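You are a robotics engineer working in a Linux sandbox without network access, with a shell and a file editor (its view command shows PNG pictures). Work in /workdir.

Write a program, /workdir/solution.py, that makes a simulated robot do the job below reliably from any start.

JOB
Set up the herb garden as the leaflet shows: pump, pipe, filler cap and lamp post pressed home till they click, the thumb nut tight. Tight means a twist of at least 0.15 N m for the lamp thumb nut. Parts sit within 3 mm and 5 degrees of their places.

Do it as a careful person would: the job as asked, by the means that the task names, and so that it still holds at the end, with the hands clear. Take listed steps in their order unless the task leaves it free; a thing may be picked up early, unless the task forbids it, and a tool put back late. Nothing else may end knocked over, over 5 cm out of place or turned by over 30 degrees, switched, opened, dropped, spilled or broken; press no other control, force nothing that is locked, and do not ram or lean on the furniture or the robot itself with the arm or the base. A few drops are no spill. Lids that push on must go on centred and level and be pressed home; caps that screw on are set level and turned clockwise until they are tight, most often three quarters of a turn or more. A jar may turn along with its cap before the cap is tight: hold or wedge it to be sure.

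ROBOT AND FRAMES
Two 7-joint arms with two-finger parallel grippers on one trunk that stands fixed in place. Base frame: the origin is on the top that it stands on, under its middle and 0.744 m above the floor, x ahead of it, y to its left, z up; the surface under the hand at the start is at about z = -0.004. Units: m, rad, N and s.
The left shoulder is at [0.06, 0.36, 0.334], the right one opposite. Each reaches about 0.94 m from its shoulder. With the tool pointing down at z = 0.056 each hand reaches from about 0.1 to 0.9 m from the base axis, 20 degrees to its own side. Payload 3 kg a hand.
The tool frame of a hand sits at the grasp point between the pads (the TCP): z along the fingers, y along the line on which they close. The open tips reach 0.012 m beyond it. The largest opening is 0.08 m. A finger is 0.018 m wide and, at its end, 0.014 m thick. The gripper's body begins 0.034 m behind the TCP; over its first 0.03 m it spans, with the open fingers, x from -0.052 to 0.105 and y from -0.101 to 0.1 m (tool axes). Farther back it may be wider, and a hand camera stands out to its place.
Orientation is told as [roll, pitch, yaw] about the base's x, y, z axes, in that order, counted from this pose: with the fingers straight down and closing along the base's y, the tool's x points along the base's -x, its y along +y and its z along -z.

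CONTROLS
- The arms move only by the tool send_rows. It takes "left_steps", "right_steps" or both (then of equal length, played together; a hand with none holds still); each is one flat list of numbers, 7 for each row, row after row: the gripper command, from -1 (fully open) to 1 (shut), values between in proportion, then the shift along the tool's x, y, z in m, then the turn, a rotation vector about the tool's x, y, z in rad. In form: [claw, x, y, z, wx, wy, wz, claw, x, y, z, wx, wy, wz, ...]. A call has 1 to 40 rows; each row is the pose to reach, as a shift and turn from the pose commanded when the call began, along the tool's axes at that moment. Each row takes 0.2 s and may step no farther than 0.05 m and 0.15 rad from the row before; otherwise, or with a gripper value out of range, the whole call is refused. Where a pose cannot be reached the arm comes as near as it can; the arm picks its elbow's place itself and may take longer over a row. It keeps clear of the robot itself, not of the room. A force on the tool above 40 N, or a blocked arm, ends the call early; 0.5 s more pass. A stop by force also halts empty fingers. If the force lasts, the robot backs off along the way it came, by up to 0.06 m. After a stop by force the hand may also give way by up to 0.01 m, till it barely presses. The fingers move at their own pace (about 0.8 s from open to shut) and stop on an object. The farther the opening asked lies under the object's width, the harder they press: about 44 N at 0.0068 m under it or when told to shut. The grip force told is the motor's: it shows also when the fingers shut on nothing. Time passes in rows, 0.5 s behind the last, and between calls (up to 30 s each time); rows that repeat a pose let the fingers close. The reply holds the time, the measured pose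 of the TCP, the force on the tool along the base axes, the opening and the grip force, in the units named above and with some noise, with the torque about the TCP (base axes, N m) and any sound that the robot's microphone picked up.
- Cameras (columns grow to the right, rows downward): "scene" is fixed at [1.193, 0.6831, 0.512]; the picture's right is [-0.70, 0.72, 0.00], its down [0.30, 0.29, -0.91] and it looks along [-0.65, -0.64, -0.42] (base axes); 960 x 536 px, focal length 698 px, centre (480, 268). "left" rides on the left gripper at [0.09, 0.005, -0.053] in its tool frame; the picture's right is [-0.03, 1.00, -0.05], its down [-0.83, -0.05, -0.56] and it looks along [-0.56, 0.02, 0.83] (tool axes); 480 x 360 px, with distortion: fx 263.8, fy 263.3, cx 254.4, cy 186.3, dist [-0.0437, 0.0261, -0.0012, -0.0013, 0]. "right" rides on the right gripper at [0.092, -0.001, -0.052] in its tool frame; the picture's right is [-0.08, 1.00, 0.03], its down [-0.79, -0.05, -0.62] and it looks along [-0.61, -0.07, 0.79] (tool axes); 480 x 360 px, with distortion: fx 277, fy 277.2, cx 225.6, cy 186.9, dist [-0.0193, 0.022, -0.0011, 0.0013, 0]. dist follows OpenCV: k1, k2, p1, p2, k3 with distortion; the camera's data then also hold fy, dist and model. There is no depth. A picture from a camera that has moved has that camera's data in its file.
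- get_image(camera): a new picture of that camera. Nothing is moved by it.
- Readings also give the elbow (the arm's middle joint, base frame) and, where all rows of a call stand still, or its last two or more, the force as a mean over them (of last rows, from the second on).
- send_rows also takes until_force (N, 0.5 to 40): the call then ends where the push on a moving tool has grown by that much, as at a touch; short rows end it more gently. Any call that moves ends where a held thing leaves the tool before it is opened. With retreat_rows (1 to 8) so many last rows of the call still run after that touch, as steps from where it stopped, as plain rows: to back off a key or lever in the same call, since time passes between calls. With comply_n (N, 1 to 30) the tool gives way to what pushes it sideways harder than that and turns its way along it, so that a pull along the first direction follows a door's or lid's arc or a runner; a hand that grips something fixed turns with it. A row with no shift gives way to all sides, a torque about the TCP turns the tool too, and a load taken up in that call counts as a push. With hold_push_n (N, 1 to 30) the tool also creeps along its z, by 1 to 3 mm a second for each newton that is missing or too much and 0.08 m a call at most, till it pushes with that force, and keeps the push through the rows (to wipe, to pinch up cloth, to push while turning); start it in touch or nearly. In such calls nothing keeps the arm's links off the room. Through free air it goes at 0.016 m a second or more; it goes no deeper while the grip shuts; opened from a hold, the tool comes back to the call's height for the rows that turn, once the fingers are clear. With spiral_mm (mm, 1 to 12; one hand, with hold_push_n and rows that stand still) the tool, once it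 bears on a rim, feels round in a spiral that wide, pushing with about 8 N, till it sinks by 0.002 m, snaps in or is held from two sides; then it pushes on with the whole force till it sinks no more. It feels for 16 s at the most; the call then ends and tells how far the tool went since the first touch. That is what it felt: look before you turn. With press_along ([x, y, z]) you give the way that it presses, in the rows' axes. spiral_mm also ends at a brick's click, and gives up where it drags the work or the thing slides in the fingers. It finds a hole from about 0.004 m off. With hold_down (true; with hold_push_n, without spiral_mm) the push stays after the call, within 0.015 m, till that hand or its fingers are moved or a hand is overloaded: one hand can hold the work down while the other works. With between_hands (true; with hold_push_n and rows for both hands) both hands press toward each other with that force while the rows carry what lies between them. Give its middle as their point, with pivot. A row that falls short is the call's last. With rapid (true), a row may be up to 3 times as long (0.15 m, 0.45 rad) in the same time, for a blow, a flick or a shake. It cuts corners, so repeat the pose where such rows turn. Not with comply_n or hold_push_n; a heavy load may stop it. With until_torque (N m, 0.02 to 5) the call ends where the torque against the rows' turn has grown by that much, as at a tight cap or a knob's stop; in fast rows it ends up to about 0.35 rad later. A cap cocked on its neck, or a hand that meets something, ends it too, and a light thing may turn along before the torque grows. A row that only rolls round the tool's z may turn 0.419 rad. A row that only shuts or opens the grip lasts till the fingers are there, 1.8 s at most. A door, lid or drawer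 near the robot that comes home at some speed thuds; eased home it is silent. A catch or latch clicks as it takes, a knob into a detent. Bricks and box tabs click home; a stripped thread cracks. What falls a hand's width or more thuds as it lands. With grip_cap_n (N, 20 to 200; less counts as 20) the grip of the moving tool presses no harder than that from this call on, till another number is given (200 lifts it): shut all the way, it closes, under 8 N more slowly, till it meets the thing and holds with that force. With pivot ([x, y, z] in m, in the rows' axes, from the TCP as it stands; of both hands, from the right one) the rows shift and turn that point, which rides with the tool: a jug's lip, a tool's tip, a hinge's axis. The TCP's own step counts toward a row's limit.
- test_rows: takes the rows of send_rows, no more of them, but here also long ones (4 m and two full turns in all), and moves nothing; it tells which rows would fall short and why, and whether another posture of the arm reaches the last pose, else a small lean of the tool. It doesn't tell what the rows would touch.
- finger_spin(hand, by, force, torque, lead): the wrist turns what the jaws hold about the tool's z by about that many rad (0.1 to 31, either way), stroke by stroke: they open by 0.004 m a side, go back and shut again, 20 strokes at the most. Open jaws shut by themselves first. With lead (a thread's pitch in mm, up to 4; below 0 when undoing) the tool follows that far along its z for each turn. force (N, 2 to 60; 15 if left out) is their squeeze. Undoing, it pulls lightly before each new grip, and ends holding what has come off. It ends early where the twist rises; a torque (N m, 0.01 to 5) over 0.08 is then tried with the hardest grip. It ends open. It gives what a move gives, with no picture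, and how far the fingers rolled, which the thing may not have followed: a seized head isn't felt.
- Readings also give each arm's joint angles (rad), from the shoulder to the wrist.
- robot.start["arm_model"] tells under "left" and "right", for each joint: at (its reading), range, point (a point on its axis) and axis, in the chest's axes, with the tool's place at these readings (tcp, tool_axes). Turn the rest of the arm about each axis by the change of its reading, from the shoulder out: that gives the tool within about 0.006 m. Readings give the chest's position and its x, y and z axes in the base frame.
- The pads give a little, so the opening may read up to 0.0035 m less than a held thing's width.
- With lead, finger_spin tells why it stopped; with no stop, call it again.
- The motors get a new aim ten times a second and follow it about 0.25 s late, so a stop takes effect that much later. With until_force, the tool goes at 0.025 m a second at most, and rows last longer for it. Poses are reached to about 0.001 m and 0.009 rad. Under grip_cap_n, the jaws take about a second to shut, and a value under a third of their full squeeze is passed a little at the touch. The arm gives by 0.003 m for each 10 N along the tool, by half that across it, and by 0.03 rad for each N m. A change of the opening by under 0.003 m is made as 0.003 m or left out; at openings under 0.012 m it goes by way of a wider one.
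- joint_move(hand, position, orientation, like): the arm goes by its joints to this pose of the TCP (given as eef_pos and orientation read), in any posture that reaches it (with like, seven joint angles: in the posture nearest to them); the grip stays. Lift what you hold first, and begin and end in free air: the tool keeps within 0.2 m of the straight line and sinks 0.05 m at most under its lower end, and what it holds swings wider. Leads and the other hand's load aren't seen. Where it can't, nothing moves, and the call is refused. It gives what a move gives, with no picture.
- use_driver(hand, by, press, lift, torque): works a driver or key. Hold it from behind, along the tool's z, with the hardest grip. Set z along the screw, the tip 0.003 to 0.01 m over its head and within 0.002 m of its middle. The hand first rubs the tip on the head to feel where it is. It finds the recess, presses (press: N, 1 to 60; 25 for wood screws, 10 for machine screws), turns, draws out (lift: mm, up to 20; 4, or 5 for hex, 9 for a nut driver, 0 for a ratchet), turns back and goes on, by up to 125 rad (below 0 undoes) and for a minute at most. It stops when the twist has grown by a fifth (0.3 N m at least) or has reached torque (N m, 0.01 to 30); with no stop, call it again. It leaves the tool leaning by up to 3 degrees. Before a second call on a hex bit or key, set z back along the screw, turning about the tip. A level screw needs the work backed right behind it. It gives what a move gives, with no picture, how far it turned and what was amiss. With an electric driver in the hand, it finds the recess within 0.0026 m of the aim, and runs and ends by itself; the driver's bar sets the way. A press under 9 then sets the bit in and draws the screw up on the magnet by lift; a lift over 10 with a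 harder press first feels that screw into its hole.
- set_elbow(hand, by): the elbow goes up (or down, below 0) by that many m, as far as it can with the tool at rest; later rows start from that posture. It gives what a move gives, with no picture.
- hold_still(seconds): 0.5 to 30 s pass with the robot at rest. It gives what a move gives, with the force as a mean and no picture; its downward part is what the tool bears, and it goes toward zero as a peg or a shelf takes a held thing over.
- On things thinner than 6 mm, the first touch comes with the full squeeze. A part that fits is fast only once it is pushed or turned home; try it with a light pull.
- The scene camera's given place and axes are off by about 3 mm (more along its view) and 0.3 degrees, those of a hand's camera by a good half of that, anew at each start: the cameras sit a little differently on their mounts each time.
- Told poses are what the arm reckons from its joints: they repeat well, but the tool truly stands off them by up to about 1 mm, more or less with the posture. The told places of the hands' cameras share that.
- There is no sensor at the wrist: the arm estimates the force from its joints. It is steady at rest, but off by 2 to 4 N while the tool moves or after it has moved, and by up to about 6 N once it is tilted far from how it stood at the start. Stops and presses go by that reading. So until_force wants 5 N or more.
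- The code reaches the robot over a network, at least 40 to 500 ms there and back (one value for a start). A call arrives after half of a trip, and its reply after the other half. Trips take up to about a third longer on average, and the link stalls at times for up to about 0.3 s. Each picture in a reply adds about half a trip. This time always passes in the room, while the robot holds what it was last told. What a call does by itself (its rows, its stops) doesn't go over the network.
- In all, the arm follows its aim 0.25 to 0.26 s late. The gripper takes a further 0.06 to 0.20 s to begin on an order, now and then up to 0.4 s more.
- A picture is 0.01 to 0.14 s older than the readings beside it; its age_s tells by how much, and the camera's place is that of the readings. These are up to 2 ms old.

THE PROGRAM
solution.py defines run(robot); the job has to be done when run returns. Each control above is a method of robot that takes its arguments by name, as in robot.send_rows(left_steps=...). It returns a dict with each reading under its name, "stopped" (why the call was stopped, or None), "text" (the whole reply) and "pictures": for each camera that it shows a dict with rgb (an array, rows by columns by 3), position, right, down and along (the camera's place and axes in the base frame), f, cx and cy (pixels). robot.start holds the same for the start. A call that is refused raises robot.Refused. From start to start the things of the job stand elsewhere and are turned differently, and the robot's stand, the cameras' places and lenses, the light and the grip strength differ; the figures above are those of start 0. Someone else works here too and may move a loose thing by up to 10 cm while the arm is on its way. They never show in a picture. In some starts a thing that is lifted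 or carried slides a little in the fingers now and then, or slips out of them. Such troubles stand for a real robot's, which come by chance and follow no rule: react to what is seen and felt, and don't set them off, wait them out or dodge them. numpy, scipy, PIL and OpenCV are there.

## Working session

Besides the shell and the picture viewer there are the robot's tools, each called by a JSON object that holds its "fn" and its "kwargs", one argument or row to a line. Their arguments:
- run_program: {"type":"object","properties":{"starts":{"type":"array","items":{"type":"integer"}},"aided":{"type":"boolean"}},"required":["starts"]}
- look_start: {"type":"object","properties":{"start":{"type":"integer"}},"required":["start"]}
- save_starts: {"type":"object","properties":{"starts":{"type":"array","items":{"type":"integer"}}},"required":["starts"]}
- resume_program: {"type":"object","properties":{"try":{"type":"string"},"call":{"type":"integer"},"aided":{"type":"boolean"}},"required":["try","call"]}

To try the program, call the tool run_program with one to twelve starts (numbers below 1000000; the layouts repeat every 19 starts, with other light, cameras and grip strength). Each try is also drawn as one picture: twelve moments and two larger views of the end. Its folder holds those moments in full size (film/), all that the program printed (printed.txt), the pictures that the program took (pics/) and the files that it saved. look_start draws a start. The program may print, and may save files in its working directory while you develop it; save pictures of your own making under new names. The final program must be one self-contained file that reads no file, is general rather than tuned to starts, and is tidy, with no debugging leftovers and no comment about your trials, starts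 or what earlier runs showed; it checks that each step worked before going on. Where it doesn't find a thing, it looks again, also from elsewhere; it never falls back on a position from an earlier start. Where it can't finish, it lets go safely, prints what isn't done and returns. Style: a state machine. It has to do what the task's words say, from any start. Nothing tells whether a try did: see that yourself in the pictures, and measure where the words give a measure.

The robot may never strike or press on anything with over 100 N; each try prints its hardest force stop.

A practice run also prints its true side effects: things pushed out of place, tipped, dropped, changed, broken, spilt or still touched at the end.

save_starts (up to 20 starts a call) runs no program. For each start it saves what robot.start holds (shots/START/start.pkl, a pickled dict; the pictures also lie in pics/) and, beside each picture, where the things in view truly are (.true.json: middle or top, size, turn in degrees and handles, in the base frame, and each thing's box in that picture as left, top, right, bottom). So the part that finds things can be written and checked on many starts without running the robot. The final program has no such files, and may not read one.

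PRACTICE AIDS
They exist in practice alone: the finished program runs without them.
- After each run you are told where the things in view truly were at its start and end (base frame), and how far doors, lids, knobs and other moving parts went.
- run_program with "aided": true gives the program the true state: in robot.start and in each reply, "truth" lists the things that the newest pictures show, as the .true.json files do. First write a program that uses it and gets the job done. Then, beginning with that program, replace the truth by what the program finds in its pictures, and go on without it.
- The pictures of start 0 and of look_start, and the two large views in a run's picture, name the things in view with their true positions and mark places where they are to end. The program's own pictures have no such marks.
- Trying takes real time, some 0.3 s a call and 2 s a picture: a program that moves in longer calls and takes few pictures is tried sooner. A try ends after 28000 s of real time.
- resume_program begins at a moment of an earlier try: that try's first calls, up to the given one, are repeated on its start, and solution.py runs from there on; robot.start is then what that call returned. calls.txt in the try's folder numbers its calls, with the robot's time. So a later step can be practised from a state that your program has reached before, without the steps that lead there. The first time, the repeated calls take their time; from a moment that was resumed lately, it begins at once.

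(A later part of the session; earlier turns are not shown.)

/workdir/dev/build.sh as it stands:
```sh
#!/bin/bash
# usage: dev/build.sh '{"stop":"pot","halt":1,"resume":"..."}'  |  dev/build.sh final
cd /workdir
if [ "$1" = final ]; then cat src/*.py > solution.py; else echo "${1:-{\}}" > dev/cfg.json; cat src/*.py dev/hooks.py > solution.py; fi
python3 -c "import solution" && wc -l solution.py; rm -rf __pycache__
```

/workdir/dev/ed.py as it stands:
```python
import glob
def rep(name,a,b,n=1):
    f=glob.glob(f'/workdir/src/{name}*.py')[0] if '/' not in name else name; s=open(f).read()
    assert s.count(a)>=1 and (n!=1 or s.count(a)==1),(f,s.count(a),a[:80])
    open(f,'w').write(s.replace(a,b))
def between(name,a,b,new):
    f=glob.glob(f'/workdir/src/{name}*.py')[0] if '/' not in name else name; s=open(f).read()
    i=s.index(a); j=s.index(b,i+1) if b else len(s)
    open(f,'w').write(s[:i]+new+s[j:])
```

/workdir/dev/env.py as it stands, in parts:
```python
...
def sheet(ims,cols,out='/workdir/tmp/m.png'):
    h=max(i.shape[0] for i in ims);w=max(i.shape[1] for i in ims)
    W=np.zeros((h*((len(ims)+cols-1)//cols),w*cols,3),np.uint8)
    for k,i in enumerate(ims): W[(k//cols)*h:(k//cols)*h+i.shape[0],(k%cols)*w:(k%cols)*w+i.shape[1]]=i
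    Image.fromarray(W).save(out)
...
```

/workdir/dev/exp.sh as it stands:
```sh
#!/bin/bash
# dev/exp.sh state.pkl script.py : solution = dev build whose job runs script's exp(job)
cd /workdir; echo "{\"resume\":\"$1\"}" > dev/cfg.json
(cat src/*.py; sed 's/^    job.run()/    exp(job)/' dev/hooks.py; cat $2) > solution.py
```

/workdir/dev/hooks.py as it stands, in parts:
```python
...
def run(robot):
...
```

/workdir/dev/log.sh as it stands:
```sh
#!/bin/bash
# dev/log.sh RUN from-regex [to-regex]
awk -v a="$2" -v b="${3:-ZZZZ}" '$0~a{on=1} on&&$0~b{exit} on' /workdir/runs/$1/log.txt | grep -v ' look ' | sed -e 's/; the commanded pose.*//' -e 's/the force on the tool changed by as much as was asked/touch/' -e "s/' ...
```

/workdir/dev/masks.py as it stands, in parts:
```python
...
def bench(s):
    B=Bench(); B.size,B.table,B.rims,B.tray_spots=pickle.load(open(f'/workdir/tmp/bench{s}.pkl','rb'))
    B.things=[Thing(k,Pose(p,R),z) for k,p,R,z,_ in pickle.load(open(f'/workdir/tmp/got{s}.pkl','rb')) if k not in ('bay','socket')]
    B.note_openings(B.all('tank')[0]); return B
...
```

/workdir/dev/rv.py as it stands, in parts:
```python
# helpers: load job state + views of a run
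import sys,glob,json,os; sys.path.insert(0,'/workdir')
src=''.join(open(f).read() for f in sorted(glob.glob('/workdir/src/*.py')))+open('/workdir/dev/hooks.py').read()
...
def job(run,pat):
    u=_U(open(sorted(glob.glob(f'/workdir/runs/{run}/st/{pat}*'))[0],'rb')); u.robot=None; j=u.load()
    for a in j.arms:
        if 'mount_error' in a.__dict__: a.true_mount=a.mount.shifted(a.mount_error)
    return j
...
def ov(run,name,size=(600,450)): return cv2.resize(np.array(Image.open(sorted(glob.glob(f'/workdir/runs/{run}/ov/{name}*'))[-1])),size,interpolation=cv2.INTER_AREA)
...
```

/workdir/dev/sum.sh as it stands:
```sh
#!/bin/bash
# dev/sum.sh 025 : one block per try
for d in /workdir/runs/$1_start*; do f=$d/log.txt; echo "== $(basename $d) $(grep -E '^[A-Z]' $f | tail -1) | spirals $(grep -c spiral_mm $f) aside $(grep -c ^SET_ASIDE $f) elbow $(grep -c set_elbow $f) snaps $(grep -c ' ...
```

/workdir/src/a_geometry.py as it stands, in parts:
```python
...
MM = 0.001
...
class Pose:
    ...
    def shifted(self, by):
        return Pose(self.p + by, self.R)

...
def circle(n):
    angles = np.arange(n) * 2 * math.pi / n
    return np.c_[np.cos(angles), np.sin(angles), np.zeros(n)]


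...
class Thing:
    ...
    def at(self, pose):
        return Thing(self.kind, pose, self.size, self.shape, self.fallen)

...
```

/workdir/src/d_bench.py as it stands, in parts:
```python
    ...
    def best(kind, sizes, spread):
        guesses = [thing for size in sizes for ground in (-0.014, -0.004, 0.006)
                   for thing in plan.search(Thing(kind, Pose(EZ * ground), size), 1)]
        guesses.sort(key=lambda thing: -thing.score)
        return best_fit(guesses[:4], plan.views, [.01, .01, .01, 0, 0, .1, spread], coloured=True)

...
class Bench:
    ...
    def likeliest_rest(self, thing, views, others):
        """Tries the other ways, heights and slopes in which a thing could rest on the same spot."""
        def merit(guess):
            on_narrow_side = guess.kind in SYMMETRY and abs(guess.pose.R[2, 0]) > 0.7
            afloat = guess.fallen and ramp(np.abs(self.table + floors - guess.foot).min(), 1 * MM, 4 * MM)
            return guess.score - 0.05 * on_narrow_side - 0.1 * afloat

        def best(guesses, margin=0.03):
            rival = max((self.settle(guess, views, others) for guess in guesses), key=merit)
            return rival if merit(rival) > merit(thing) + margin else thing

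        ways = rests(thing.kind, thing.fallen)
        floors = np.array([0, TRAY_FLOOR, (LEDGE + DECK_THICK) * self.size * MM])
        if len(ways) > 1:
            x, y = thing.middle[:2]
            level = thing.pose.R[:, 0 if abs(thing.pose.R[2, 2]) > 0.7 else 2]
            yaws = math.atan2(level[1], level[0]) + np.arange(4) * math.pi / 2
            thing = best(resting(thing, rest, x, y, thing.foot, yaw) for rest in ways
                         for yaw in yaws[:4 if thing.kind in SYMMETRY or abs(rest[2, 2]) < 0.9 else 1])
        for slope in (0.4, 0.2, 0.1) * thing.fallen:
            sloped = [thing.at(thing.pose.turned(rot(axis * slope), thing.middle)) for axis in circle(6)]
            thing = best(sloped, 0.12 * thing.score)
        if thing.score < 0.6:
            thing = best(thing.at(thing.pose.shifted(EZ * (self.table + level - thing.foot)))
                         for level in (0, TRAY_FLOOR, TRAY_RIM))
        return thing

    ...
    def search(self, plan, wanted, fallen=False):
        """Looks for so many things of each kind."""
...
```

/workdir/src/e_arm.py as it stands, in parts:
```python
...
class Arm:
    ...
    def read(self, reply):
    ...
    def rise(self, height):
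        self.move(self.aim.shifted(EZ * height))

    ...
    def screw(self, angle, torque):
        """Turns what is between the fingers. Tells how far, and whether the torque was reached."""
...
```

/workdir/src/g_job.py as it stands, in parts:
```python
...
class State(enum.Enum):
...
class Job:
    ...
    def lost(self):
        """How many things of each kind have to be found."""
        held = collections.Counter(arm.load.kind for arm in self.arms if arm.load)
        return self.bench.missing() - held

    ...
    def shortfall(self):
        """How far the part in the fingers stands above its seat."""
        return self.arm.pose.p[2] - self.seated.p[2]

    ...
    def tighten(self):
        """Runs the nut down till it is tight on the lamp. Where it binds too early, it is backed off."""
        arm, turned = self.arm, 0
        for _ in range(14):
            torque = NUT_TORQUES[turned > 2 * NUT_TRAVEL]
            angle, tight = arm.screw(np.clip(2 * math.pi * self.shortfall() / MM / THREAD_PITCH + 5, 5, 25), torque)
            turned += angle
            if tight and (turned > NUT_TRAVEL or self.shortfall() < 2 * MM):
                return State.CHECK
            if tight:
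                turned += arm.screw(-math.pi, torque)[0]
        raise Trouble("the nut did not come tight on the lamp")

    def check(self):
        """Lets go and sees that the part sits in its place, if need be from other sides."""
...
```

```bash
cd /workdir && dev/sum.sh 037; grep -E '^[A-Z!]|missing|choice' runs/037_start51/log.txt | cut -c1-170 | head -70
```

```text
== 037_start51 CHECK pot call 376 t671 wall434 | spirals 0 aside 1 elbow 0 snaps 0
    SURVEY pot 198     size 0.973 table -1.1 missing {'pot': 1} (0.7,0.3,-1.3)(-0.22,0.02,0.01) (0.6,-1.3,0.0)(-0.04,-0.02,-0.02)
    SEEK pot 219     missing {} fallen pot(536,178,20)tilt79 s0.36
    APPROACH pot 258 !! TROUBLE the pot is gone
    SURVEY pot 268     size 0.973 table -1.1 missing {} (0.7,0.3,-1.3)(-0.22,0.02,0.01) (0.6,-1.3,0.0)(-0.04,-0.02,-0.02)
    APPROACH pot 289 !! TROUBLE the pot is gone
    SURVEY pot 302     size 0.973 table -1.1 missing {} (0.7,0.3,-1.3)(-0.22,0.02,0.01) (0.6,-1.3,0.0)(-0.04,-0.02,-0.02)
SURVEY pot call 198 t362 wall0
    size 0.973 table -1.1 missing {'pot': 1} (0.7,0.3,-1.3)(-0.22,0.02,0.01) (0.6,-1.3,0.0)(-0.04,-0.02,-0.02)
SEEK pot call 219 t386 wall27
    missing {} fallen pot(536,178,20)tilt79 s0.36
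CHOOSE pot call 236 t420 wall113
APPROACH pot call 236 t420 wall115
GRASP pot call 243 t459 wall148
    choice right cost2.0 carry w36.8 open51 gc0.0 tool(620.0,-221.6,58.2) polar(0.24,0.58,0.06,-0.00,-0.00,0.02)
CARRY pot call 247 t466 wall156
INSERT pot call 251 t472 wall168
CHECK pot call 255 t481 wall183
CHOOSE pot call 258 t484 wall189
APPROACH pot call 258 t484 wall191
!! TROUBLE the pot is gone
RECOVER pot call 263 t496 wall203
SURVEY pot call 268 t503 wall209
    size 0.973 table -1.1 missing {} (0.7,0.3,-1.3)(-0.22,0.02,0.01) (0.6,-1.3,0.0)(-0.04,-0.02,-0.02)
CHOOSE pot call 289 t527 wall234
APPROACH pot call 289 t527 wall235
!! TROUBLE the pot is gone
RECOVER pot call 297 t540 wall250
SURVEY pot call 302 t546 wall255
    size 0.973 table -1.1 missing {} (0.7,0.3,-1.3)(-0.22,0.02,0.01) (0.6,-1.3,0.0)(-0.04,-0.02,-0.02)
CHOOSE pot call 323 t570 wall281
APPROACH pot call 323 t570 wall283
CHOOSE pot call 328 t580 wall294
APPROACH pot call 328 t580 wall296
GRASP pot call 335 t589 wall308
    choice left cost31.9 set_aside w32.7 open47 gc13.9 tool(545.0,178.7,28.1) polar(-0.36,0.52,0.03,-0.22,0.45,1.23)
SET_ASIDE pot call 340 t599 wall318
CHOOSE pot call 344 t611 wall339
APPROACH pot call 344 t611 wall340
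GRASP pot call 351 t622 wall354
    choice left cost0.2 hand_over w32.7 open47 gc0.0 tool(550.6,341.4,24.5) polar(-0.04,0.49,0.02,-0.01,0.00,2.04)
HAND_OVER pot call 356 t631 wall367
CARRY pot call 368 t656 wall405
INSERT pot call 372 t662 wall417
CHECK pot call 376 t671 wall434
```

```bash
cd /workdir && dev/log.sh 037_start51 'APPROACH pot call 258' 'SURVEY' | cut -c1-170; dev/log.sh 037_start51 'APPROACH pot call 289' 'SURVEY' | cut -c1-170;  dev/log.sh 037_start51 'APPROACH pot call 323' 'CARRY' | cut -c1-170; ls runs/037_start51/ov
```

```text
APPROACH pot call 258 t484 wall191
  259 t492 R n16  p(440.0,-579.4,312.1) F(0,1,-1) w43.5 g0.2
  262 t496 L n12  p(568.3,229.2,155.0) F(2,1,1) w62.9 g0.2
!! TROUBLE the pot is gone
RECOVER pot call 263 t496 wall203
  264 t498 Ljoint_move n0  p(568.0,229.4,155.1) F(2,0,1) w62.9 g0.1
  265 t499 L n2  p(568.0,229.4,155.1) F(2,1,1) w71.9 g0.1
  266 t500 L n4  p(580.2,250.0,221.0) F(2,0,0) w71.9 g0
  267 t502 Rjoint_move n0  p(439.8,-579.4,311.9) F(-0,1,-1) w43.5 g0
  268 t503 R n2  p(439.9,-579.4,311.9) F(0,0,-1) w52.5 g0
APPROACH pot call 289 t527 wall235
  290 t533 R n7  p(439.8,-580.4,310.1) F(2,-0,-0) w80.0 g0
  293 t537 L n12  p(570.1,230.6,154.4) F(3,0,0) w62.3 g0.1
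    fit settle pot s0.27 d(1.3,1.5,0) a(0.3,1.4,3.6) -> p(561.1,178.8,15.1) tilt77.1
  296 t540 L n9  p(547.9,210.1,72.1) F(3,0,0) w62.3 g0
!! TROUBLE the pot is gone
RECOVER pot call 297 t540 wall250
  298 t542 Ljoint_move n0  p(547.7,210.1,72.4) F(3,0,0) w62.3 g0.1
  299 t543 L n2  p(547.7,210.0,72.4) F(3,0,0) w71.3 g0
  300 t544 L n4  p(562.8,243.6,132.2) F(2,-1,-0) w71.3 g0.1
  301 t545 Rjoint_move n0  p(439.7,-580.4,310.1) F(1,-1,-0) w80.0 g0
  302 t546 R n2  p(439.7,-580.4,310.1) F(1,-1,0) w80.0 g0.2
APPROACH pot call 323 t570 wall283
  324 t576 R n7  p(440.0,-580.6,311.2) F(2,-1,-0) w80.0 g0.1
  327 t580 L n12  p(571.1,231.4,155.0) F(2,2,0) w62.6 g0
    fit settle pot s0.38 d(0.8,-0.9,0) a(0.2,0.2,4.5) -> p(561.9,179.7,15.0) tilt76.9
CHOOSE pot call 328 t580 wall294
APPROACH pot call 328 t580 wall296
  331 t586 L n6  p(600.7,175.1,155.1) F(1,1,-1) w59.7 g0.1
    fit settle pot s0.42 d(0.5,0.4,0) a(0,1.6,2.3) -> p(562.1,181.0,14.4) tilt75.3
  334 t589 L n7  p(568.9,181.3,71.8) F(0,2,0) w46.7 g0
    fit settle pot s0.32 d(-0.3,-0.5,-0.2) a(-0.1,0.2,-1.0) -> p(561.9,180.1,14.1) tilt75.1
GRASP pot call 335 t589 wall308
    choice left cost31.9 set_aside w32.7 open47 gc13.9 tool(545.0,178.7,28.1) polar(-0.36,0.52,0.03,-0.22,0.45,1.23)
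  336 t592 L n3  p(561.4,180.4,58.3) F(2,-1,-0) w46.7 g0.1
  337 t595 L n9 {uf: 6} p(545.1,178.6,28.3) F(3,2,0) w46.7 g0.1
  338 t596 L n2 {grip_cap_n: 20} p(545.1,178.7,28.1) F(3,0,-0) w33.3 g17
  339 t597 L n2 {grip_cap_n: 20} p(545.1,178.7,28.1) F(3,0,-0) w33.3 g16
  340 t599 L n4  p(545.5,178.7,78.3) F(1,1,-0) w33.3 g16
SET_ASIDE pot call 340 t599 wall318
  341 t605 L n21  p(549.3,342.2,50.6) F(2,2,-0) w33.1 g17
  342 t608 L n17 {uf: 6} p(549.2,341.8,32.3) F(0,1,-1) w33.1 g16 >> stopped in row 15: touch
  343 t610 L n2  p(549.2,341.9,32.2) F(0,1,-2) w39.1 g0.1
  344 t611 L n4  p(549.5,341.7,82.0) F(2,2,-3) w39.1 g0
CHOOSE pot call 344 t611 wall339
APPROACH pot call 344 t611 wall340
  347 t619 L n16  p(585.3,400.2,159.7) F(1,-0,0) w60.3 g0
    fit settle pot s0.62 d(0.9,-0.2,0) a(-1.9,0.5,4.0) -> p(544.4,325.5,19.1) tilt77.2
  350 t622 L n8  p(550.9,340.9,76.9) F(2,0,-0) w46.1 g0
    fit settle pot s0.58 d(0,0,-2.2) a(-0.7,0.2,0.8) -> p(544.7,325.3,17.3) tilt77.9
GRASP pot call 351 t622 wall354
    choice left cost0.2 hand_over w32.7 open47 gc0.0 tool(550.6,341.4,24.5) polar(-0.04,0.49,0.02,-0.01,0.00,2.04)
  352 t624 L n3  p(550.6,341.8,59.5) F(1,1,1) w46.1 g0.1
  353 t627 L n9 {uf: 6} p(550.7,341.7,24.2) F(2,3,-1) w46.1 g0
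  354 t629 L n2 {grip_cap_n: 20} p(550.6,341.8,24.1) F(2,2,-1) w32.8 g17
  355 t630 L n2 {grip_cap_n: 20} p(550.5,341.8,24.1) F(2,3,-0) w32.8 g16
  356 t631 L n4  p(550.0,341.6,74.5) F(1,0,-1) w32.8 g16
HAND_OVER pot call 356 t631 wall367
  357 t636 L n21  p(511.6,254.9,314.2) F(4,0,0) w31.6 g20
  358 t641 R n19  p(546.5,154.8,442.6) F(2,0,-1) w60.0 g0
  359 t642 R n4  p(537.5,178.4,411.6) F(1,-2,0) w60.0 g0.1
    fit hand_over pot s0.66 d(-2.7,0.1,0.3) a(0.1,-1.1,-0.2) -> p(509.6,261.1,299.1) tilt37.4
  361 t644 R n4  p(536.0,184.0,356.0) F(2,1,1) w60.0 g0.1
    fit hand_over pot s0.60 d(-0.5,0,0.2) a(0,0,-0.1) -> p(509.7,260.6,299.2) tilt37.4
  363 t646 R n3  p(526.6,211.6,366.2) F(2,1,0) w53.1 g0
  364 t648 R n8 {uf: 6} p(520.8,229.3,343.1) F(2,1,1) w53.1 g0
  365 t650 R n2 {grip_cap_n: 20} p(520.6,229.2,343.0) F(-1,-1,0) w35.4 g17
  366 t651 L n2  p(512.0,255.6,313.4) F(3,0,-0) w51.9 g0.1
  367 t653 L n5  p(490.1,315.4,391.1) F(3,2,-1) w51.9 g0.1
  368 t656 L n11  p(439.9,580.6,309.6) F(2,2,0) w51.9 g0.1
0236_pot.jpg
0240_pot.jpg
0243_pot.jpg
0249_deck.jpg
0249_pot hole.jpg
0249_pot.jpg
0251_deck.jpg
0251_pot hole.jpg
0251_pot.jpg
0258_pot.jpg
0294_pot.jpg
0328_pot.jpg
0332_pot.jpg
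0335_pot.jpg
0348_pot.jpg
0351_pot.jpg
0360_pot.jpg
0362_pot.jpg
0370_deck.jpg
0370_pot hole.jpg
0370_pot.jpg
0372_deck.jpg
0372_pot hole.jpg
0372_pot.jpg
0379_pot.jpg
```

```bash
cd /workdir && cat dev/env.py dev/py; cat > tmp/t.py <<'E'
exec(open('/workdir/dev/rv.py').read())
r='037_start51'
sheet([ov(r,n) for n in ('0294','0328','0332','0335','0348','0351')],3)
E
dev/py tmp/t.py
```

```text
import glob,pickle,sys,json,time
from PIL import Image
for _f in sorted(glob.glob('/workdir/src/*.py')):
    exec(compile(open(_f).read(),_f,'exec'),globals())
np.set_printoptions(precision=4,suppress=True,linewidth=160)
def draw(view,things,k=3,crop=None,others=(),size=None):
    im=cv2.resize(view.rgb,None,fx=k,fy=k,interpolation=cv2.INTER_CUBIC); allp=[]
    for t in things:
        l,p,n=view.edges_of(t,[o for o in others if o is not t]); allp.append(p)
        for q in p: cv2.circle(im,tuple(np.round(((q+.5)*k-.5)*4).astype(int).tolist()),4,(255,0,255),-1,cv2.LINE_AA,2)
    if size:
        p=np.vstack(allp); c=((p.min(0)+p.max(0))/2*k) if len(p) else np.array([240,180])*k
        if crop is not None: c=view.project(np.array(crop))*k
        im=cv2.getRectSubPix(im,size,(float(int(c[0]))+.5,float(int(c[1]))+.5))
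    return im
def sheet(ims,cols,out='/workdir/tmp/m.png'):
    h=max(i.shape[0] for i in ims);w=max(i.shape[1] for i in ims)
    W=np.zeros((h*((len(ims)+cols-1)//cols),w*cols,3),np.uint8)
    for k,i in enumerate(ims): W[(k//cols)*h:(k//cols)*h+i.shape[0],(k%cols)*w:(k%cols)*w+i.shape[1]]=i
    Image.fromarray(W).save(out)
def loadpic(f):
    d=json.load(open(f[:-4]+'.json')); d['rgb']=np.array(Image.open(f).convert('RGB')); return d
def ray(v,uv):
    K=np.array([[v.focal[0],0,v.centre[0]],[0,v.focal[1],v.centre[1]],[0,0,1]])
    n=cv2.undistortPoints(np.array(uv,float).reshape(-1,1,2),K,v.dist).ravel()
    return unit(v.pose.R@np.r_[n,1])
def tri(obs):
    A=0;b=0
    for v,uv in obs:
        r=ray(v,uv); M=np.eye(3)-np.outer(r,r); A=A+M; b=b+M@v.pose.p
    return np.linalg.solve(A,b)
#!/bin/bash
PYTHONPATH=$PYTHONPATH:/workdir/dev python3 "$@"
```

View /workdir/tmp/m.png

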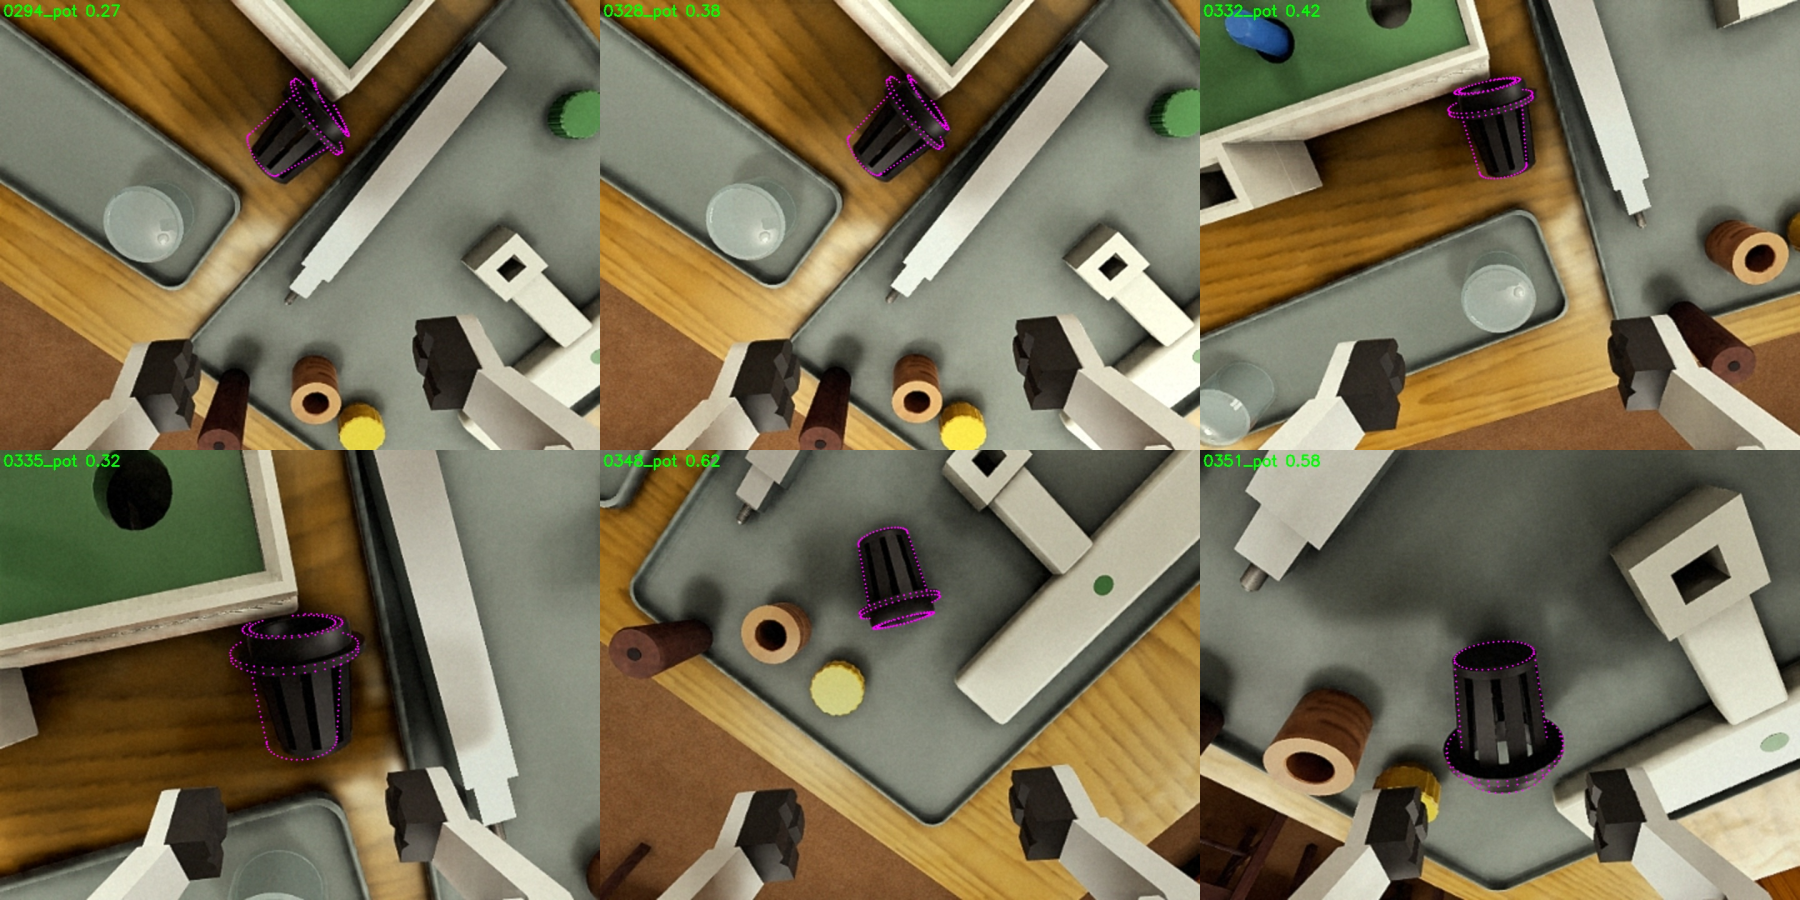

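```bash
cd /workdir && cat > tmp/p.py <<'E'
exec(open('/workdir/dev/ed.py').read())
rep('d','''        for slope in (0.4, 0.2, 0.1) * thing.fallen:
            sloped''','''        for slope in (0.4, 0.2, 0.1) * thing.fallen:
            thing = best(thing.at(thing.pose.shifted(aside)) for aside in circle(6) * 4 * MM)
            sloped''')
E
python3 tmp/p.py; cat > tmp/t.py <<'E'
exec(open('/workdir/dev/rv.py').read())
j=job('037_start51','0236')
b=j.bench
b.things=[t for t in b.things if not t.fallen]
t0=time.time()
plan=j.plan(); b.search(plan,j.lost(),fallen=True)
for t in b.things:
    if t.fallen: print(t.kind,t.middle*1e3,t.pose.tilt*57.3,t.score,time.time()-t0)
E
dev/py tmp/t.py
```

```text
Traceback (most recent call last):
  File "/workdir/tmp/t.py", line 5, in <module>
    t0=time.time()
       ^^^^
NameError: name 'time' is not defined. Did you mean: '_time'? Or did you forget to import 'time'?
```

```bash
cd /workdir && sed -i 's/^import sys,glob,json,os;/import sys,glob,json,os,time;/' dev/rv.py && dev/py tmp/t.py
```

```text
pot [538.69 182.19  17.8 ] 76.67435466674503 0.5782068058524599 96.37884783744812
```

```bash
cd /workdir && cat > tmp/e.py <<'E'

def exp(job):
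    job.bench.things=[t for t in job.bench.things if not t.fallen]
    job.state=State.SURVEY; job.choice=None; job.host=None; job.visits=collections.Counter()
    job.run()
E
dev/exp.sh /workdir/runs/034_start47/st/0303_survey_pot.pkl tmp/e.py; echo '{"halt":9,"resume":"/workdir/runs/034_start47/st/0303_survey_pot.pkl"}' > dev/cfg.json
```

```text
(no output)
```

{"fn": "resume_program", "kwargs": {
  "try": "034_start47",
  "call": 303,
  "aided": true
}}

```text
start 47: the program ran to its end; ended at 1756 s after 651 calls; force stops 0; side effects: none; picture: runs/038_start47/film.png
truly, at the start (base frame, m): herb garden tank middle [0.465, -0.022, 0.038], turned 93.0 degrees; planting deck middle [0.586, -0.422, 0.017], turned -5.0 degrees; net pot middle [0.57, -0.287, 0.027], turned 88.0 degrees; seed plug middle [0.693, -0.243, 0.032]; sprouting dome middle [0.699, -0.333, 0.021], turned 103.0 degrees; net pot middle [0.679, -0.05, 0.027], turned -78.0 degrees; seed plug middle [0.732, -0.258, 0.032]; sprouting dome middle [0.628, -0.312, 0.021], turned -10.0 degrees; net pot middle [0.654, 0.02, 0.027], turned -49.0 degrees; seed plug middle [0.624, -0.259, 0.032]; sprouting dome middle [0.472, -0.301, 0.021], turned -27.0 degrees; net pot middle [0.628, 0.11, 0.027], turned -54.0 degrees; seed plug middle [0.406, -0.193, 0.028]; sprouting dome middle [0.675, -0.118, 0.021], turned -168.0 degrees; water gauge middle [0.538, 0.229, 0.039], turned 174.0 degrees; grow lamp middle [0.499, 0.324, 0.013], turned -167.0 degrees
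truly, at the end (base frame, m): herb garden tank middle [0.465, -0.022, 0.038], turned 93.0 degrees; planting deck middle [0.48, -0.021, 0.081], turned 93.0 degrees; net pot middle [0.498, 0.074, 0.06], turned 153.0 degrees; seed plug middle [0.507, -0.11, 0.069]; sprouting dome middle [0.504, -0.051, 0.094], turned 165.0 degrees; net pot middle [0.507, -0.11, 0.06], turned -105.0 degrees; seed plug middle [0.504, -0.051, 0.069]; sprouting dome middle [0.507, -0.109, 0.094], turned -121.0 degrees; net pot middle [0.504, -0.051, 0.06], turned -105.0 degrees; seed plug middle [0.499, 0.074, 0.068]; sprouting dome middle [0.499, 0.073, 0.094], turned 96.0 degrees; net pot middle [0.5, 0.011, 0.06], turned -27.0 degrees; seed plug middle [0.5, 0.011, 0.068]; sprouting dome middle [0.5, 0.01, 0.094], turned -150.0 degrees; water gauge middle [0.454, -0.127, 0.055], turned -170.0 degrees; grow lamp middle [0.455, -0.023, 0.217], turned 92.0 degrees
grasp: the fingers did not close on the pot
grasp: the fingers did not close on the pot
```

```bash
cd /workdir; dev/sum.sh 038 20; grep -E '^[A-Z!]|missing|choice' runs/038_start47/log.txt | grep -vE '^(CHOOSE|APPROACH|INSERT|CARRY)' | cut -c1-130 | head -120
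```

```text
== 038_start47 FINISH - call 953 t1752 wall2605 | spirals 0 aside 0 elbow 1 snaps 2
    SURVEY pot 303     size 0.976 table -1.5 missing {'pot': 2, 'plug': 2, 'dome': 2, 'cap': 1, 'gauge': 1, 'nut': 1} (-3.0,0.6,0.5)(-0.08,-0.07,-0.05) (-1.9,3.0,2.5)(-0.08,0.07,0.05)
    SEEK pot 326     missing {} fallen cap(443,264,14)tilt177 s0.87 nut(491,-239,10)tilt180 s0.82 plug(659,396,32)tilt179 s0.79 dome(600,-333,21)tilt180 s0.72 pot(600,248,26)tilt179 s0.71 plug(523,-36
    GRASP pot 427 !! TROUBLE the fingers did not close on the pot
    SURVEY pot 435     size 0.976 table -1.5 missing {'pot': 1} (-3.0,0.6,0.5)(-0.08,-0.07,-0.05) (-1.9,3.0,2.5)(-0.08,0.07,0.05)
    SEEK pot 456     missing {} fallen cap(443,264,14)tilt177 s0.87 nut(491,-239,10)tilt180 s0.82 plug(659,396,32)tilt179 s0.79 dome(600,-333,21)tilt180 s0.72 plug(523,-366,14)tilt86 s0.69 dome(648,33
    GRASP pot 480 !! TROUBLE the fingers did not close on the pot
    SURVEY pot 488     size 0.976 table -1.5 missing {} (-3.0,0.6,0.5)(-0.08,-0.07,-0.05) (-1.9,3.0,2.5)(-0.08,0.07,0.05)
SURVEY pot call 303 t544 wall0
    size 0.976 table -1.5 missing {'pot': 2, 'plug': 2, 'dome': 2, 'cap': 1, 'gauge': 1, 'nut': 1} (-3.0,0.6,0.5)(-0.08,-0.07,-0.0
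SEEK pot call 326 t574 wall31
    missing {} fallen cap(443,264,14)tilt177 s0.87 nut(491,-239,10)tilt180 s0.82 plug(659,396,32)tilt179 s0.79 dome(600,-333,21)ti
GRASP pot call 350 t639 wall212
    choice left cost0.1 hand_over w31.4 open45 gc0.0 tool(600.2,248.8,48.3) polar(-0.20,0.55,0.05,-0.01,0.01,-0.06)
HAND_OVER pot call 354 t648 wall224
CHECK pot call 374 t684 wall288
GRASP pot call 383 t695 wall304
    choice right cost0.7 carry w36.9 open51 gc0.0 tool(653.6,18.8,58.4) polar(0.57,0.70,0.06,-0.00,-0.00,-0.04)
CHECK pot call 395 t715 wall335
GRASP pot call 404 t727 wall351
    choice right cost2.1 carry w36.9 open51 gc0.0 tool(678.4,-51.3,58.8) polar(0.46,0.69,0.06,0.00,0.00,0.06)
CHECK pot call 416 t747 wall382
GRASP pot call 427 t764 wall407
    choice left cost18.5 set_aside w48.6 open63 gc3.0 tool(635.9,81.4,27.9) polar(-0.45,0.64,0.03,0.16,0.17,-1.54)
!! TROUBLE the fingers did not close on the pot
RECOVER pot call 430 t772 wall414
SURVEY pot call 435 t779 wall423
    size 0.976 table -1.5 missing {'pot': 1} (-3.0,0.6,0.5)(-0.08,-0.07,-0.05) (-1.9,3.0,2.5)(-0.08,0.07,0.05)
SEEK pot call 456 t803 wall450
    missing {} fallen cap(443,264,14)tilt177 s0.87 nut(491,-239,10)tilt180 s0.82 plug(659,396,32)tilt179 s0.79 dome(600,-333,21)ti
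GRASP pot call 480 t867 wall539
    choice left cost20.6 set_aside w48.6 open63 gc3.0 tool(634.6,111.9,29.6) polar(-0.41,0.63,0.03,0.25,0.08,-2.05)
!! TROUBLE the fingers did not close on the pot
RECOVER pot call 483 t875 wall547
SURVEY pot call 488 t880 wall554
    size 0.976 table -1.5 missing {} (-3.0,0.6,0.5)(-0.08,-0.07,-0.05) (-1.9,3.0,2.5)(-0.08,0.07,0.05)
GRASP pot call 539 t925 wall611
    choice left cost0.8 carry w36.9 open51 gc0.0 tool(632.2,108.2,58.2) polar(-0.41,0.63,0.06,0.00,-0.00,-0.11)
CHECK pot call 551 t947 wall643
GRASP plug call 561 t958 wall659
    choice left cost0.2 hand_over w23.0 open37 gc0.0 tool(659.0,395.4,58.6) polar(0.06,0.60,0.06,-0.00,-0.01,-0.06)
HAND_OVER plug call 565 t966 wall671
CHECK plug call 586 t1008 wall777
GRASP plug call 595 t1019 wall801
    choice right cost0.6 carry w25.2 open39 gc0.0 tool(732.3,-257.6,61.2) polar(0.15,0.68,0.06,0.00,-0.00,0.11)
CHECK plug call 607 t1041 wall859
GRASP plug call 617 t1053 wall884
    choice right cost0.7 hand_over w23.7 open38 gc0.0 tool(523.0,-360.4,14.3) polar(-0.00,0.46,0.01,-0.00,0.00,-2.50)
HAND_OVER plug call 621 t1062 wall900
CHECK plug call 641 t1099 wall1002
GRASP plug call 652 t1116 wall1027
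    choice right cost5.9 carry w25.2 open39 gc0.0 tool(405.8,-192.4,57.8) polar(0.45,0.38,0.06,-0.00,-0.00,1.90)
CHECK plug call 664 t1137 wall1084
GRASP dome call 674 t1148 wall1107
    choice right cost0.1 hand_over w46.1 open60 gc0.0 tool(600.9,-333.3,35.4) polar(0.05,0.54,0.04,0.01,-0.00,-0.05)
HAND_OVER dome call 678 t1156 wall1117
CHECK dome call 698 t1191 wall1198
GRASP dome call 708 t1200 wall1214
    choice left cost0.3 hand_over w46.1 open60 gc0.0 tool(648.0,335.8,35.9) polar(-0.04,0.59,0.04,-0.00,-0.00,0.56)
HAND_OVER dome call 712 t1208 wall1222
CHECK dome call 732 t1244 wall1309
GRASP dome call 741 t1255 wall1329
    choice right cost0.5 carry w46.1 open60 gc0.0 tool(700.3,-333.2,30.1) polar(0.04,0.64,0.03,0.00,0.00,-0.04)
CHECK dome call 753 t1275 wall1383
GRASP dome call 765 t1286 wall1403
    choice right cost0.6 carry w46.1 open60 gc0.0 tool(673.4,-107.4,29.9) polar(0.39,0.66,0.03,0.00,-0.00,-0.13)
CHECK dome call 777 t1306 wall1459
GRASP cap call 788 t1318 wall1485
    choice left cost0.0 hand_over w33.4 open47 gc0.0 tool(443.5,263.3,19.1) polar(-0.25,0.40,0.02,0.04,-0.00,0.25)
HAND_OVER cap call 792 t1326 wall1494
PRESS cap call 812 t1367 wall1572
CHECK cap call 813 t1370 wall1596
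GRASP gauge call 824 t1384 wall1618
    choice left cost0.4 hand_over w16.8 open31 gc0.0 tool(608.3,305.6,17.4) polar(-0.10,0.55,0.02,0.11,-0.00,2.32)
HAND_OVER gauge call 828 t1393 wall1626
CHECK gauge call 848 t1430 wall1693
GRASP post call 859 t1448 wall1717
    choice left cost9.5 hand_over w21.9 open36 gc7.5 tool(583.5,189.3,23.9) polar(-0.32,0.55,0.02,0.05,0.03,1.18)
HAND_OVER post call 863 t1455 wall1724
PRESS post call 884 t1491 wall1797
CHECK post call 885 t1494 wall1814
GRASP lamp call 895 t1506 wall1828
    choice left cost2.7 carry w23.8 open38 gc0.0 tool(504.6,300.5,17.8) polar(-0.13,0.45,0.02,0.00,0.00,2.72)
CHECK lamp call 907 t1526 wall1871
GRASP nut call 918 t1540 wall1889
    choice right cost0.0 hand_over w26.9 open41 gc0.0 tool(493.0,-239.3,18.5) polar(0.27,0.45,0.02,-0.04,0.02,0.25)
HAND_OVER nut call 922 t1547 wall1897
TIGHTEN nut call 942 t1582 wall1975
CHECK nut call 950 t1750 wall2602
FINISH - call 953 t1752 wall2605
```

```bash
cd /workdir && dev/log.sh 038_start47 'APPROACH pot call 419' 'RECOVER' | cut -c1-170;  dev/log.sh 038_start47 'GRASP pot call 480' 'RECOVER' | cut -c1-170; dev/log.sh 038_start47 'INSERT nut' | cut -c1-330; cat > tmp/t.py <<'E'
exec(open('/workdir/dev/rv.py').read())
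r='038_start47'
print([f for f in sorted(os.listdir(f'/workdir/runs/{r}/ov')) if 419<int(f[:4])<484])
sheet([ov(r,n) for n in ('0424','0427','0477','0480')],2)
E
dev/py tmp/t.py
```

```text
APPROACH pot call 419 t750 wall389
  420 t758 R n14  p(441.2,-578.8,309.2) F(0,1,1) w43.2 g0
  423 t762 L n15  p(576.9,52.4,156.5) F(-1,1,1) w62.1 g0.1
    fit settle pot s0.59 d(0.3,0.2,0) a(-0.2,-0.1,0.1) -> p(644.6,59.7,16.3) tilt76.9
  426 t764 L n7  p(640.9,71.7,76.8) F(0,1,1) w62.1 g0.1
    fit settle pot s0.52 d(-0.3,-0.3,0.5) a(0.7,0.2,0.2) -> p(644.4,59.5,16.5) tilt76.2
GRASP pot call 427 t764 wall407
    choice left cost18.5 set_aside w48.6 open63 gc3.0 tool(635.9,81.4,27.9) polar(-0.45,0.64,0.03,0.16,0.17,-1.54)
  428 t768 L n3  p(639.7,74.0,62.7) F(-0,1,1) w62.1 g0
  429 t770 L n9 {uf: 6} p(636.4,82.0,28.2) F(-1,1,0) w62.1 g0.1
  430 t772 L n2 {grip_cap_n: 20} p(636.8,81.5,30.0) F(-1,0,2) w32.7 g18
!! TROUBLE the fingers did not close on the pot
GRASP pot call 480 t867 wall539
    choice left cost20.6 set_aside w48.6 open63 gc3.0 tool(634.6,111.9,29.6) polar(-0.41,0.63,0.03,0.25,0.08,-2.05)
  481 t870 L n3  p(633.8,103.5,63.0) F(-0,2,0) w62.9 g0.1
  482 t873 L n9 {uf: 6} p(634.6,111.7,29.2) F(-0,2,1) w62.9 g0.1
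  483 t875 L n2 {grip_cap_n: 20} p(634.5,111.0,30.1) F(1,1,3) w32.4 g17
!! TROUBLE the fingers did not close on the pot
INSERT nut call 938 t1576 wall1951
    seated(401.6,-25.1,244.5) polar(-0.85,0.51,0.24,0.00,0.00,0.11) seat(401.6,-24.7,227.6)
  939 t1577 L n3  p(401.4,-24.8,261.6) F(0,2,1) w26.5 g31
  940 t1579 L n8 {uf: 6} p(401.0,-24.7,254.7) F(-1,1,2) w26.5 g31 >> stopped in row 8: touch
  941 t1580 L n3 {uf: 8} p(402.4,-25.8,251.2) F(-0,-0,2) w26.5 g31
  942 t1582 L n8 {uf: 8} p(402.5,-26.0,250.0) F(0,-0,2) w26.5 g31 >> stopped in row 2: touch
TIGHTEN nut call 942 t1582 wall1975
  943 t1645 Lfinger_spin n0 {by: 25.0, torque: 0.25, lead: 1.25} p(402.8,-25.3,245.6) F(-1,1,0) w41.6 g0 >> fingers rolled: 18.326 strokes: 7
  944 t1646 Ljoint_move n0  p(402.7,-25.3,245.6) F(-0,2,0) w41.6 g0.1
  945 t1695 Lfinger_spin n0 {by: 10.592545815466517, torque: 0.25, lead: 1.25} p(402.2,-25.6,242.7) F(0,-0,0) w41.6 g0 >> fingers rolled: 10.594 strokes: 5
  946 t1695 Ljoint_move n0  p(402.2,-25.6,242.7) F(0,-0,0) w41.6 g0.1
  947 t1714 Lfinger_spin n0 {by: 5.0, torque: 0.25, lead: 1.25} p(402.2,-24.9,241.4) F(-0,0,0) w41.6 g0.1 >> fingers rolled: 4.992 strokes: 3
  948 t1715 Ljoint_move n0  p(402.2,-24.9,241.4) F(-0,0,0) w41.6 g0
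  949 t1749 Lfinger_spin n0 {by: 5.0, torque: 0.25, lead: 1.25} p(402.9,-25.5,240.5) F(-1,1,-0) w41.6 g0 >> fingers rolled: 3.927 strokes: 4 stopped: the twist at the wrist rose to the torque asked for
  950 t1750 Ljoint_move n0  p(402.9,-25.5,240.5) F(-1,1,-0) w41.6 g0.1
CHECK nut call 950 t1750 wall2602
  951 t1751 L n2  p(402.8,-25.6,240.4) F(-1,1,-0) w47.8 g0
  952 t1752 L n4  p(402.9,-25.3,290.8) F(0,1,-2) w47.8 g0.1
    fit check nut s0.48 d(-0.9,0.1,-0.1) a(0,0,0) -> p(402.0,-25.0,227.5)
CHOOSE - call 953 t1752 wall2605
FINISH - call 953 t1752 wall2605
  954 t1756 L n14  p(440.0,579.6,310.5) F(-0,0,-0) w47.8 g0.1
['0424_pot.jpg', '0427_pot.jpg', '0473_pot.jpg', '0477_pot.jpg', '0480_pot.jpg']
```

View /workdir/tmp/m.png

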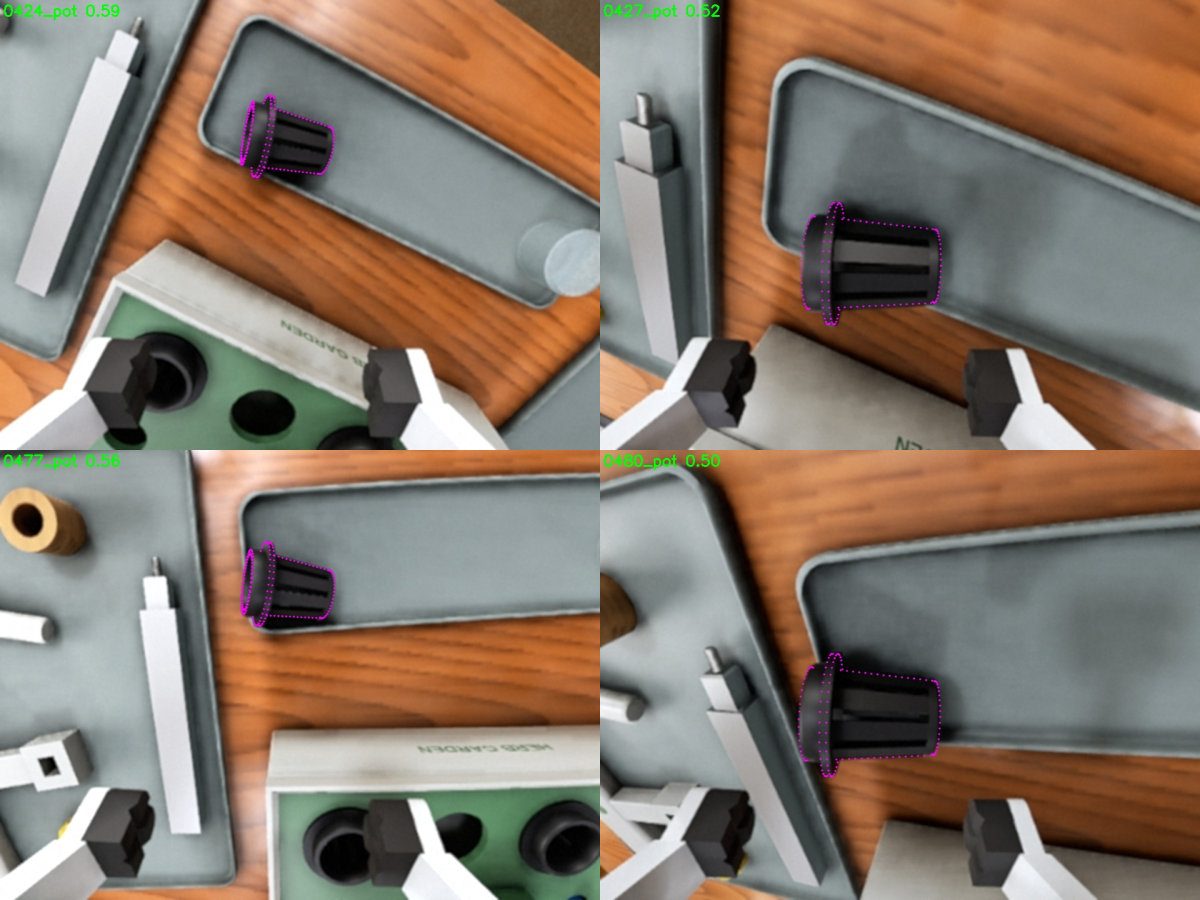

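```bash
cd /workdir && cat > tmp/p.py <<'E'
exec(open('/workdir/dev/ed.py').read())
rep('g','''            if tight:
                turned += arm.screw(-math.pi, torque)[0]
''','''            if tight:
                turned += arm.screw(-math.pi, torque)[0]
            elif self.shortfall() < -1 * MM:
                arm.rise(-self.shortfall())  # keeps the fingertips off the lamp
''')
E
python3 tmp/p.py; dev/build.sh '{"halt":5}'; rm -rf tmp/src_039; cp -r src tmp/src_039
```

```text
2150 solution.py
```

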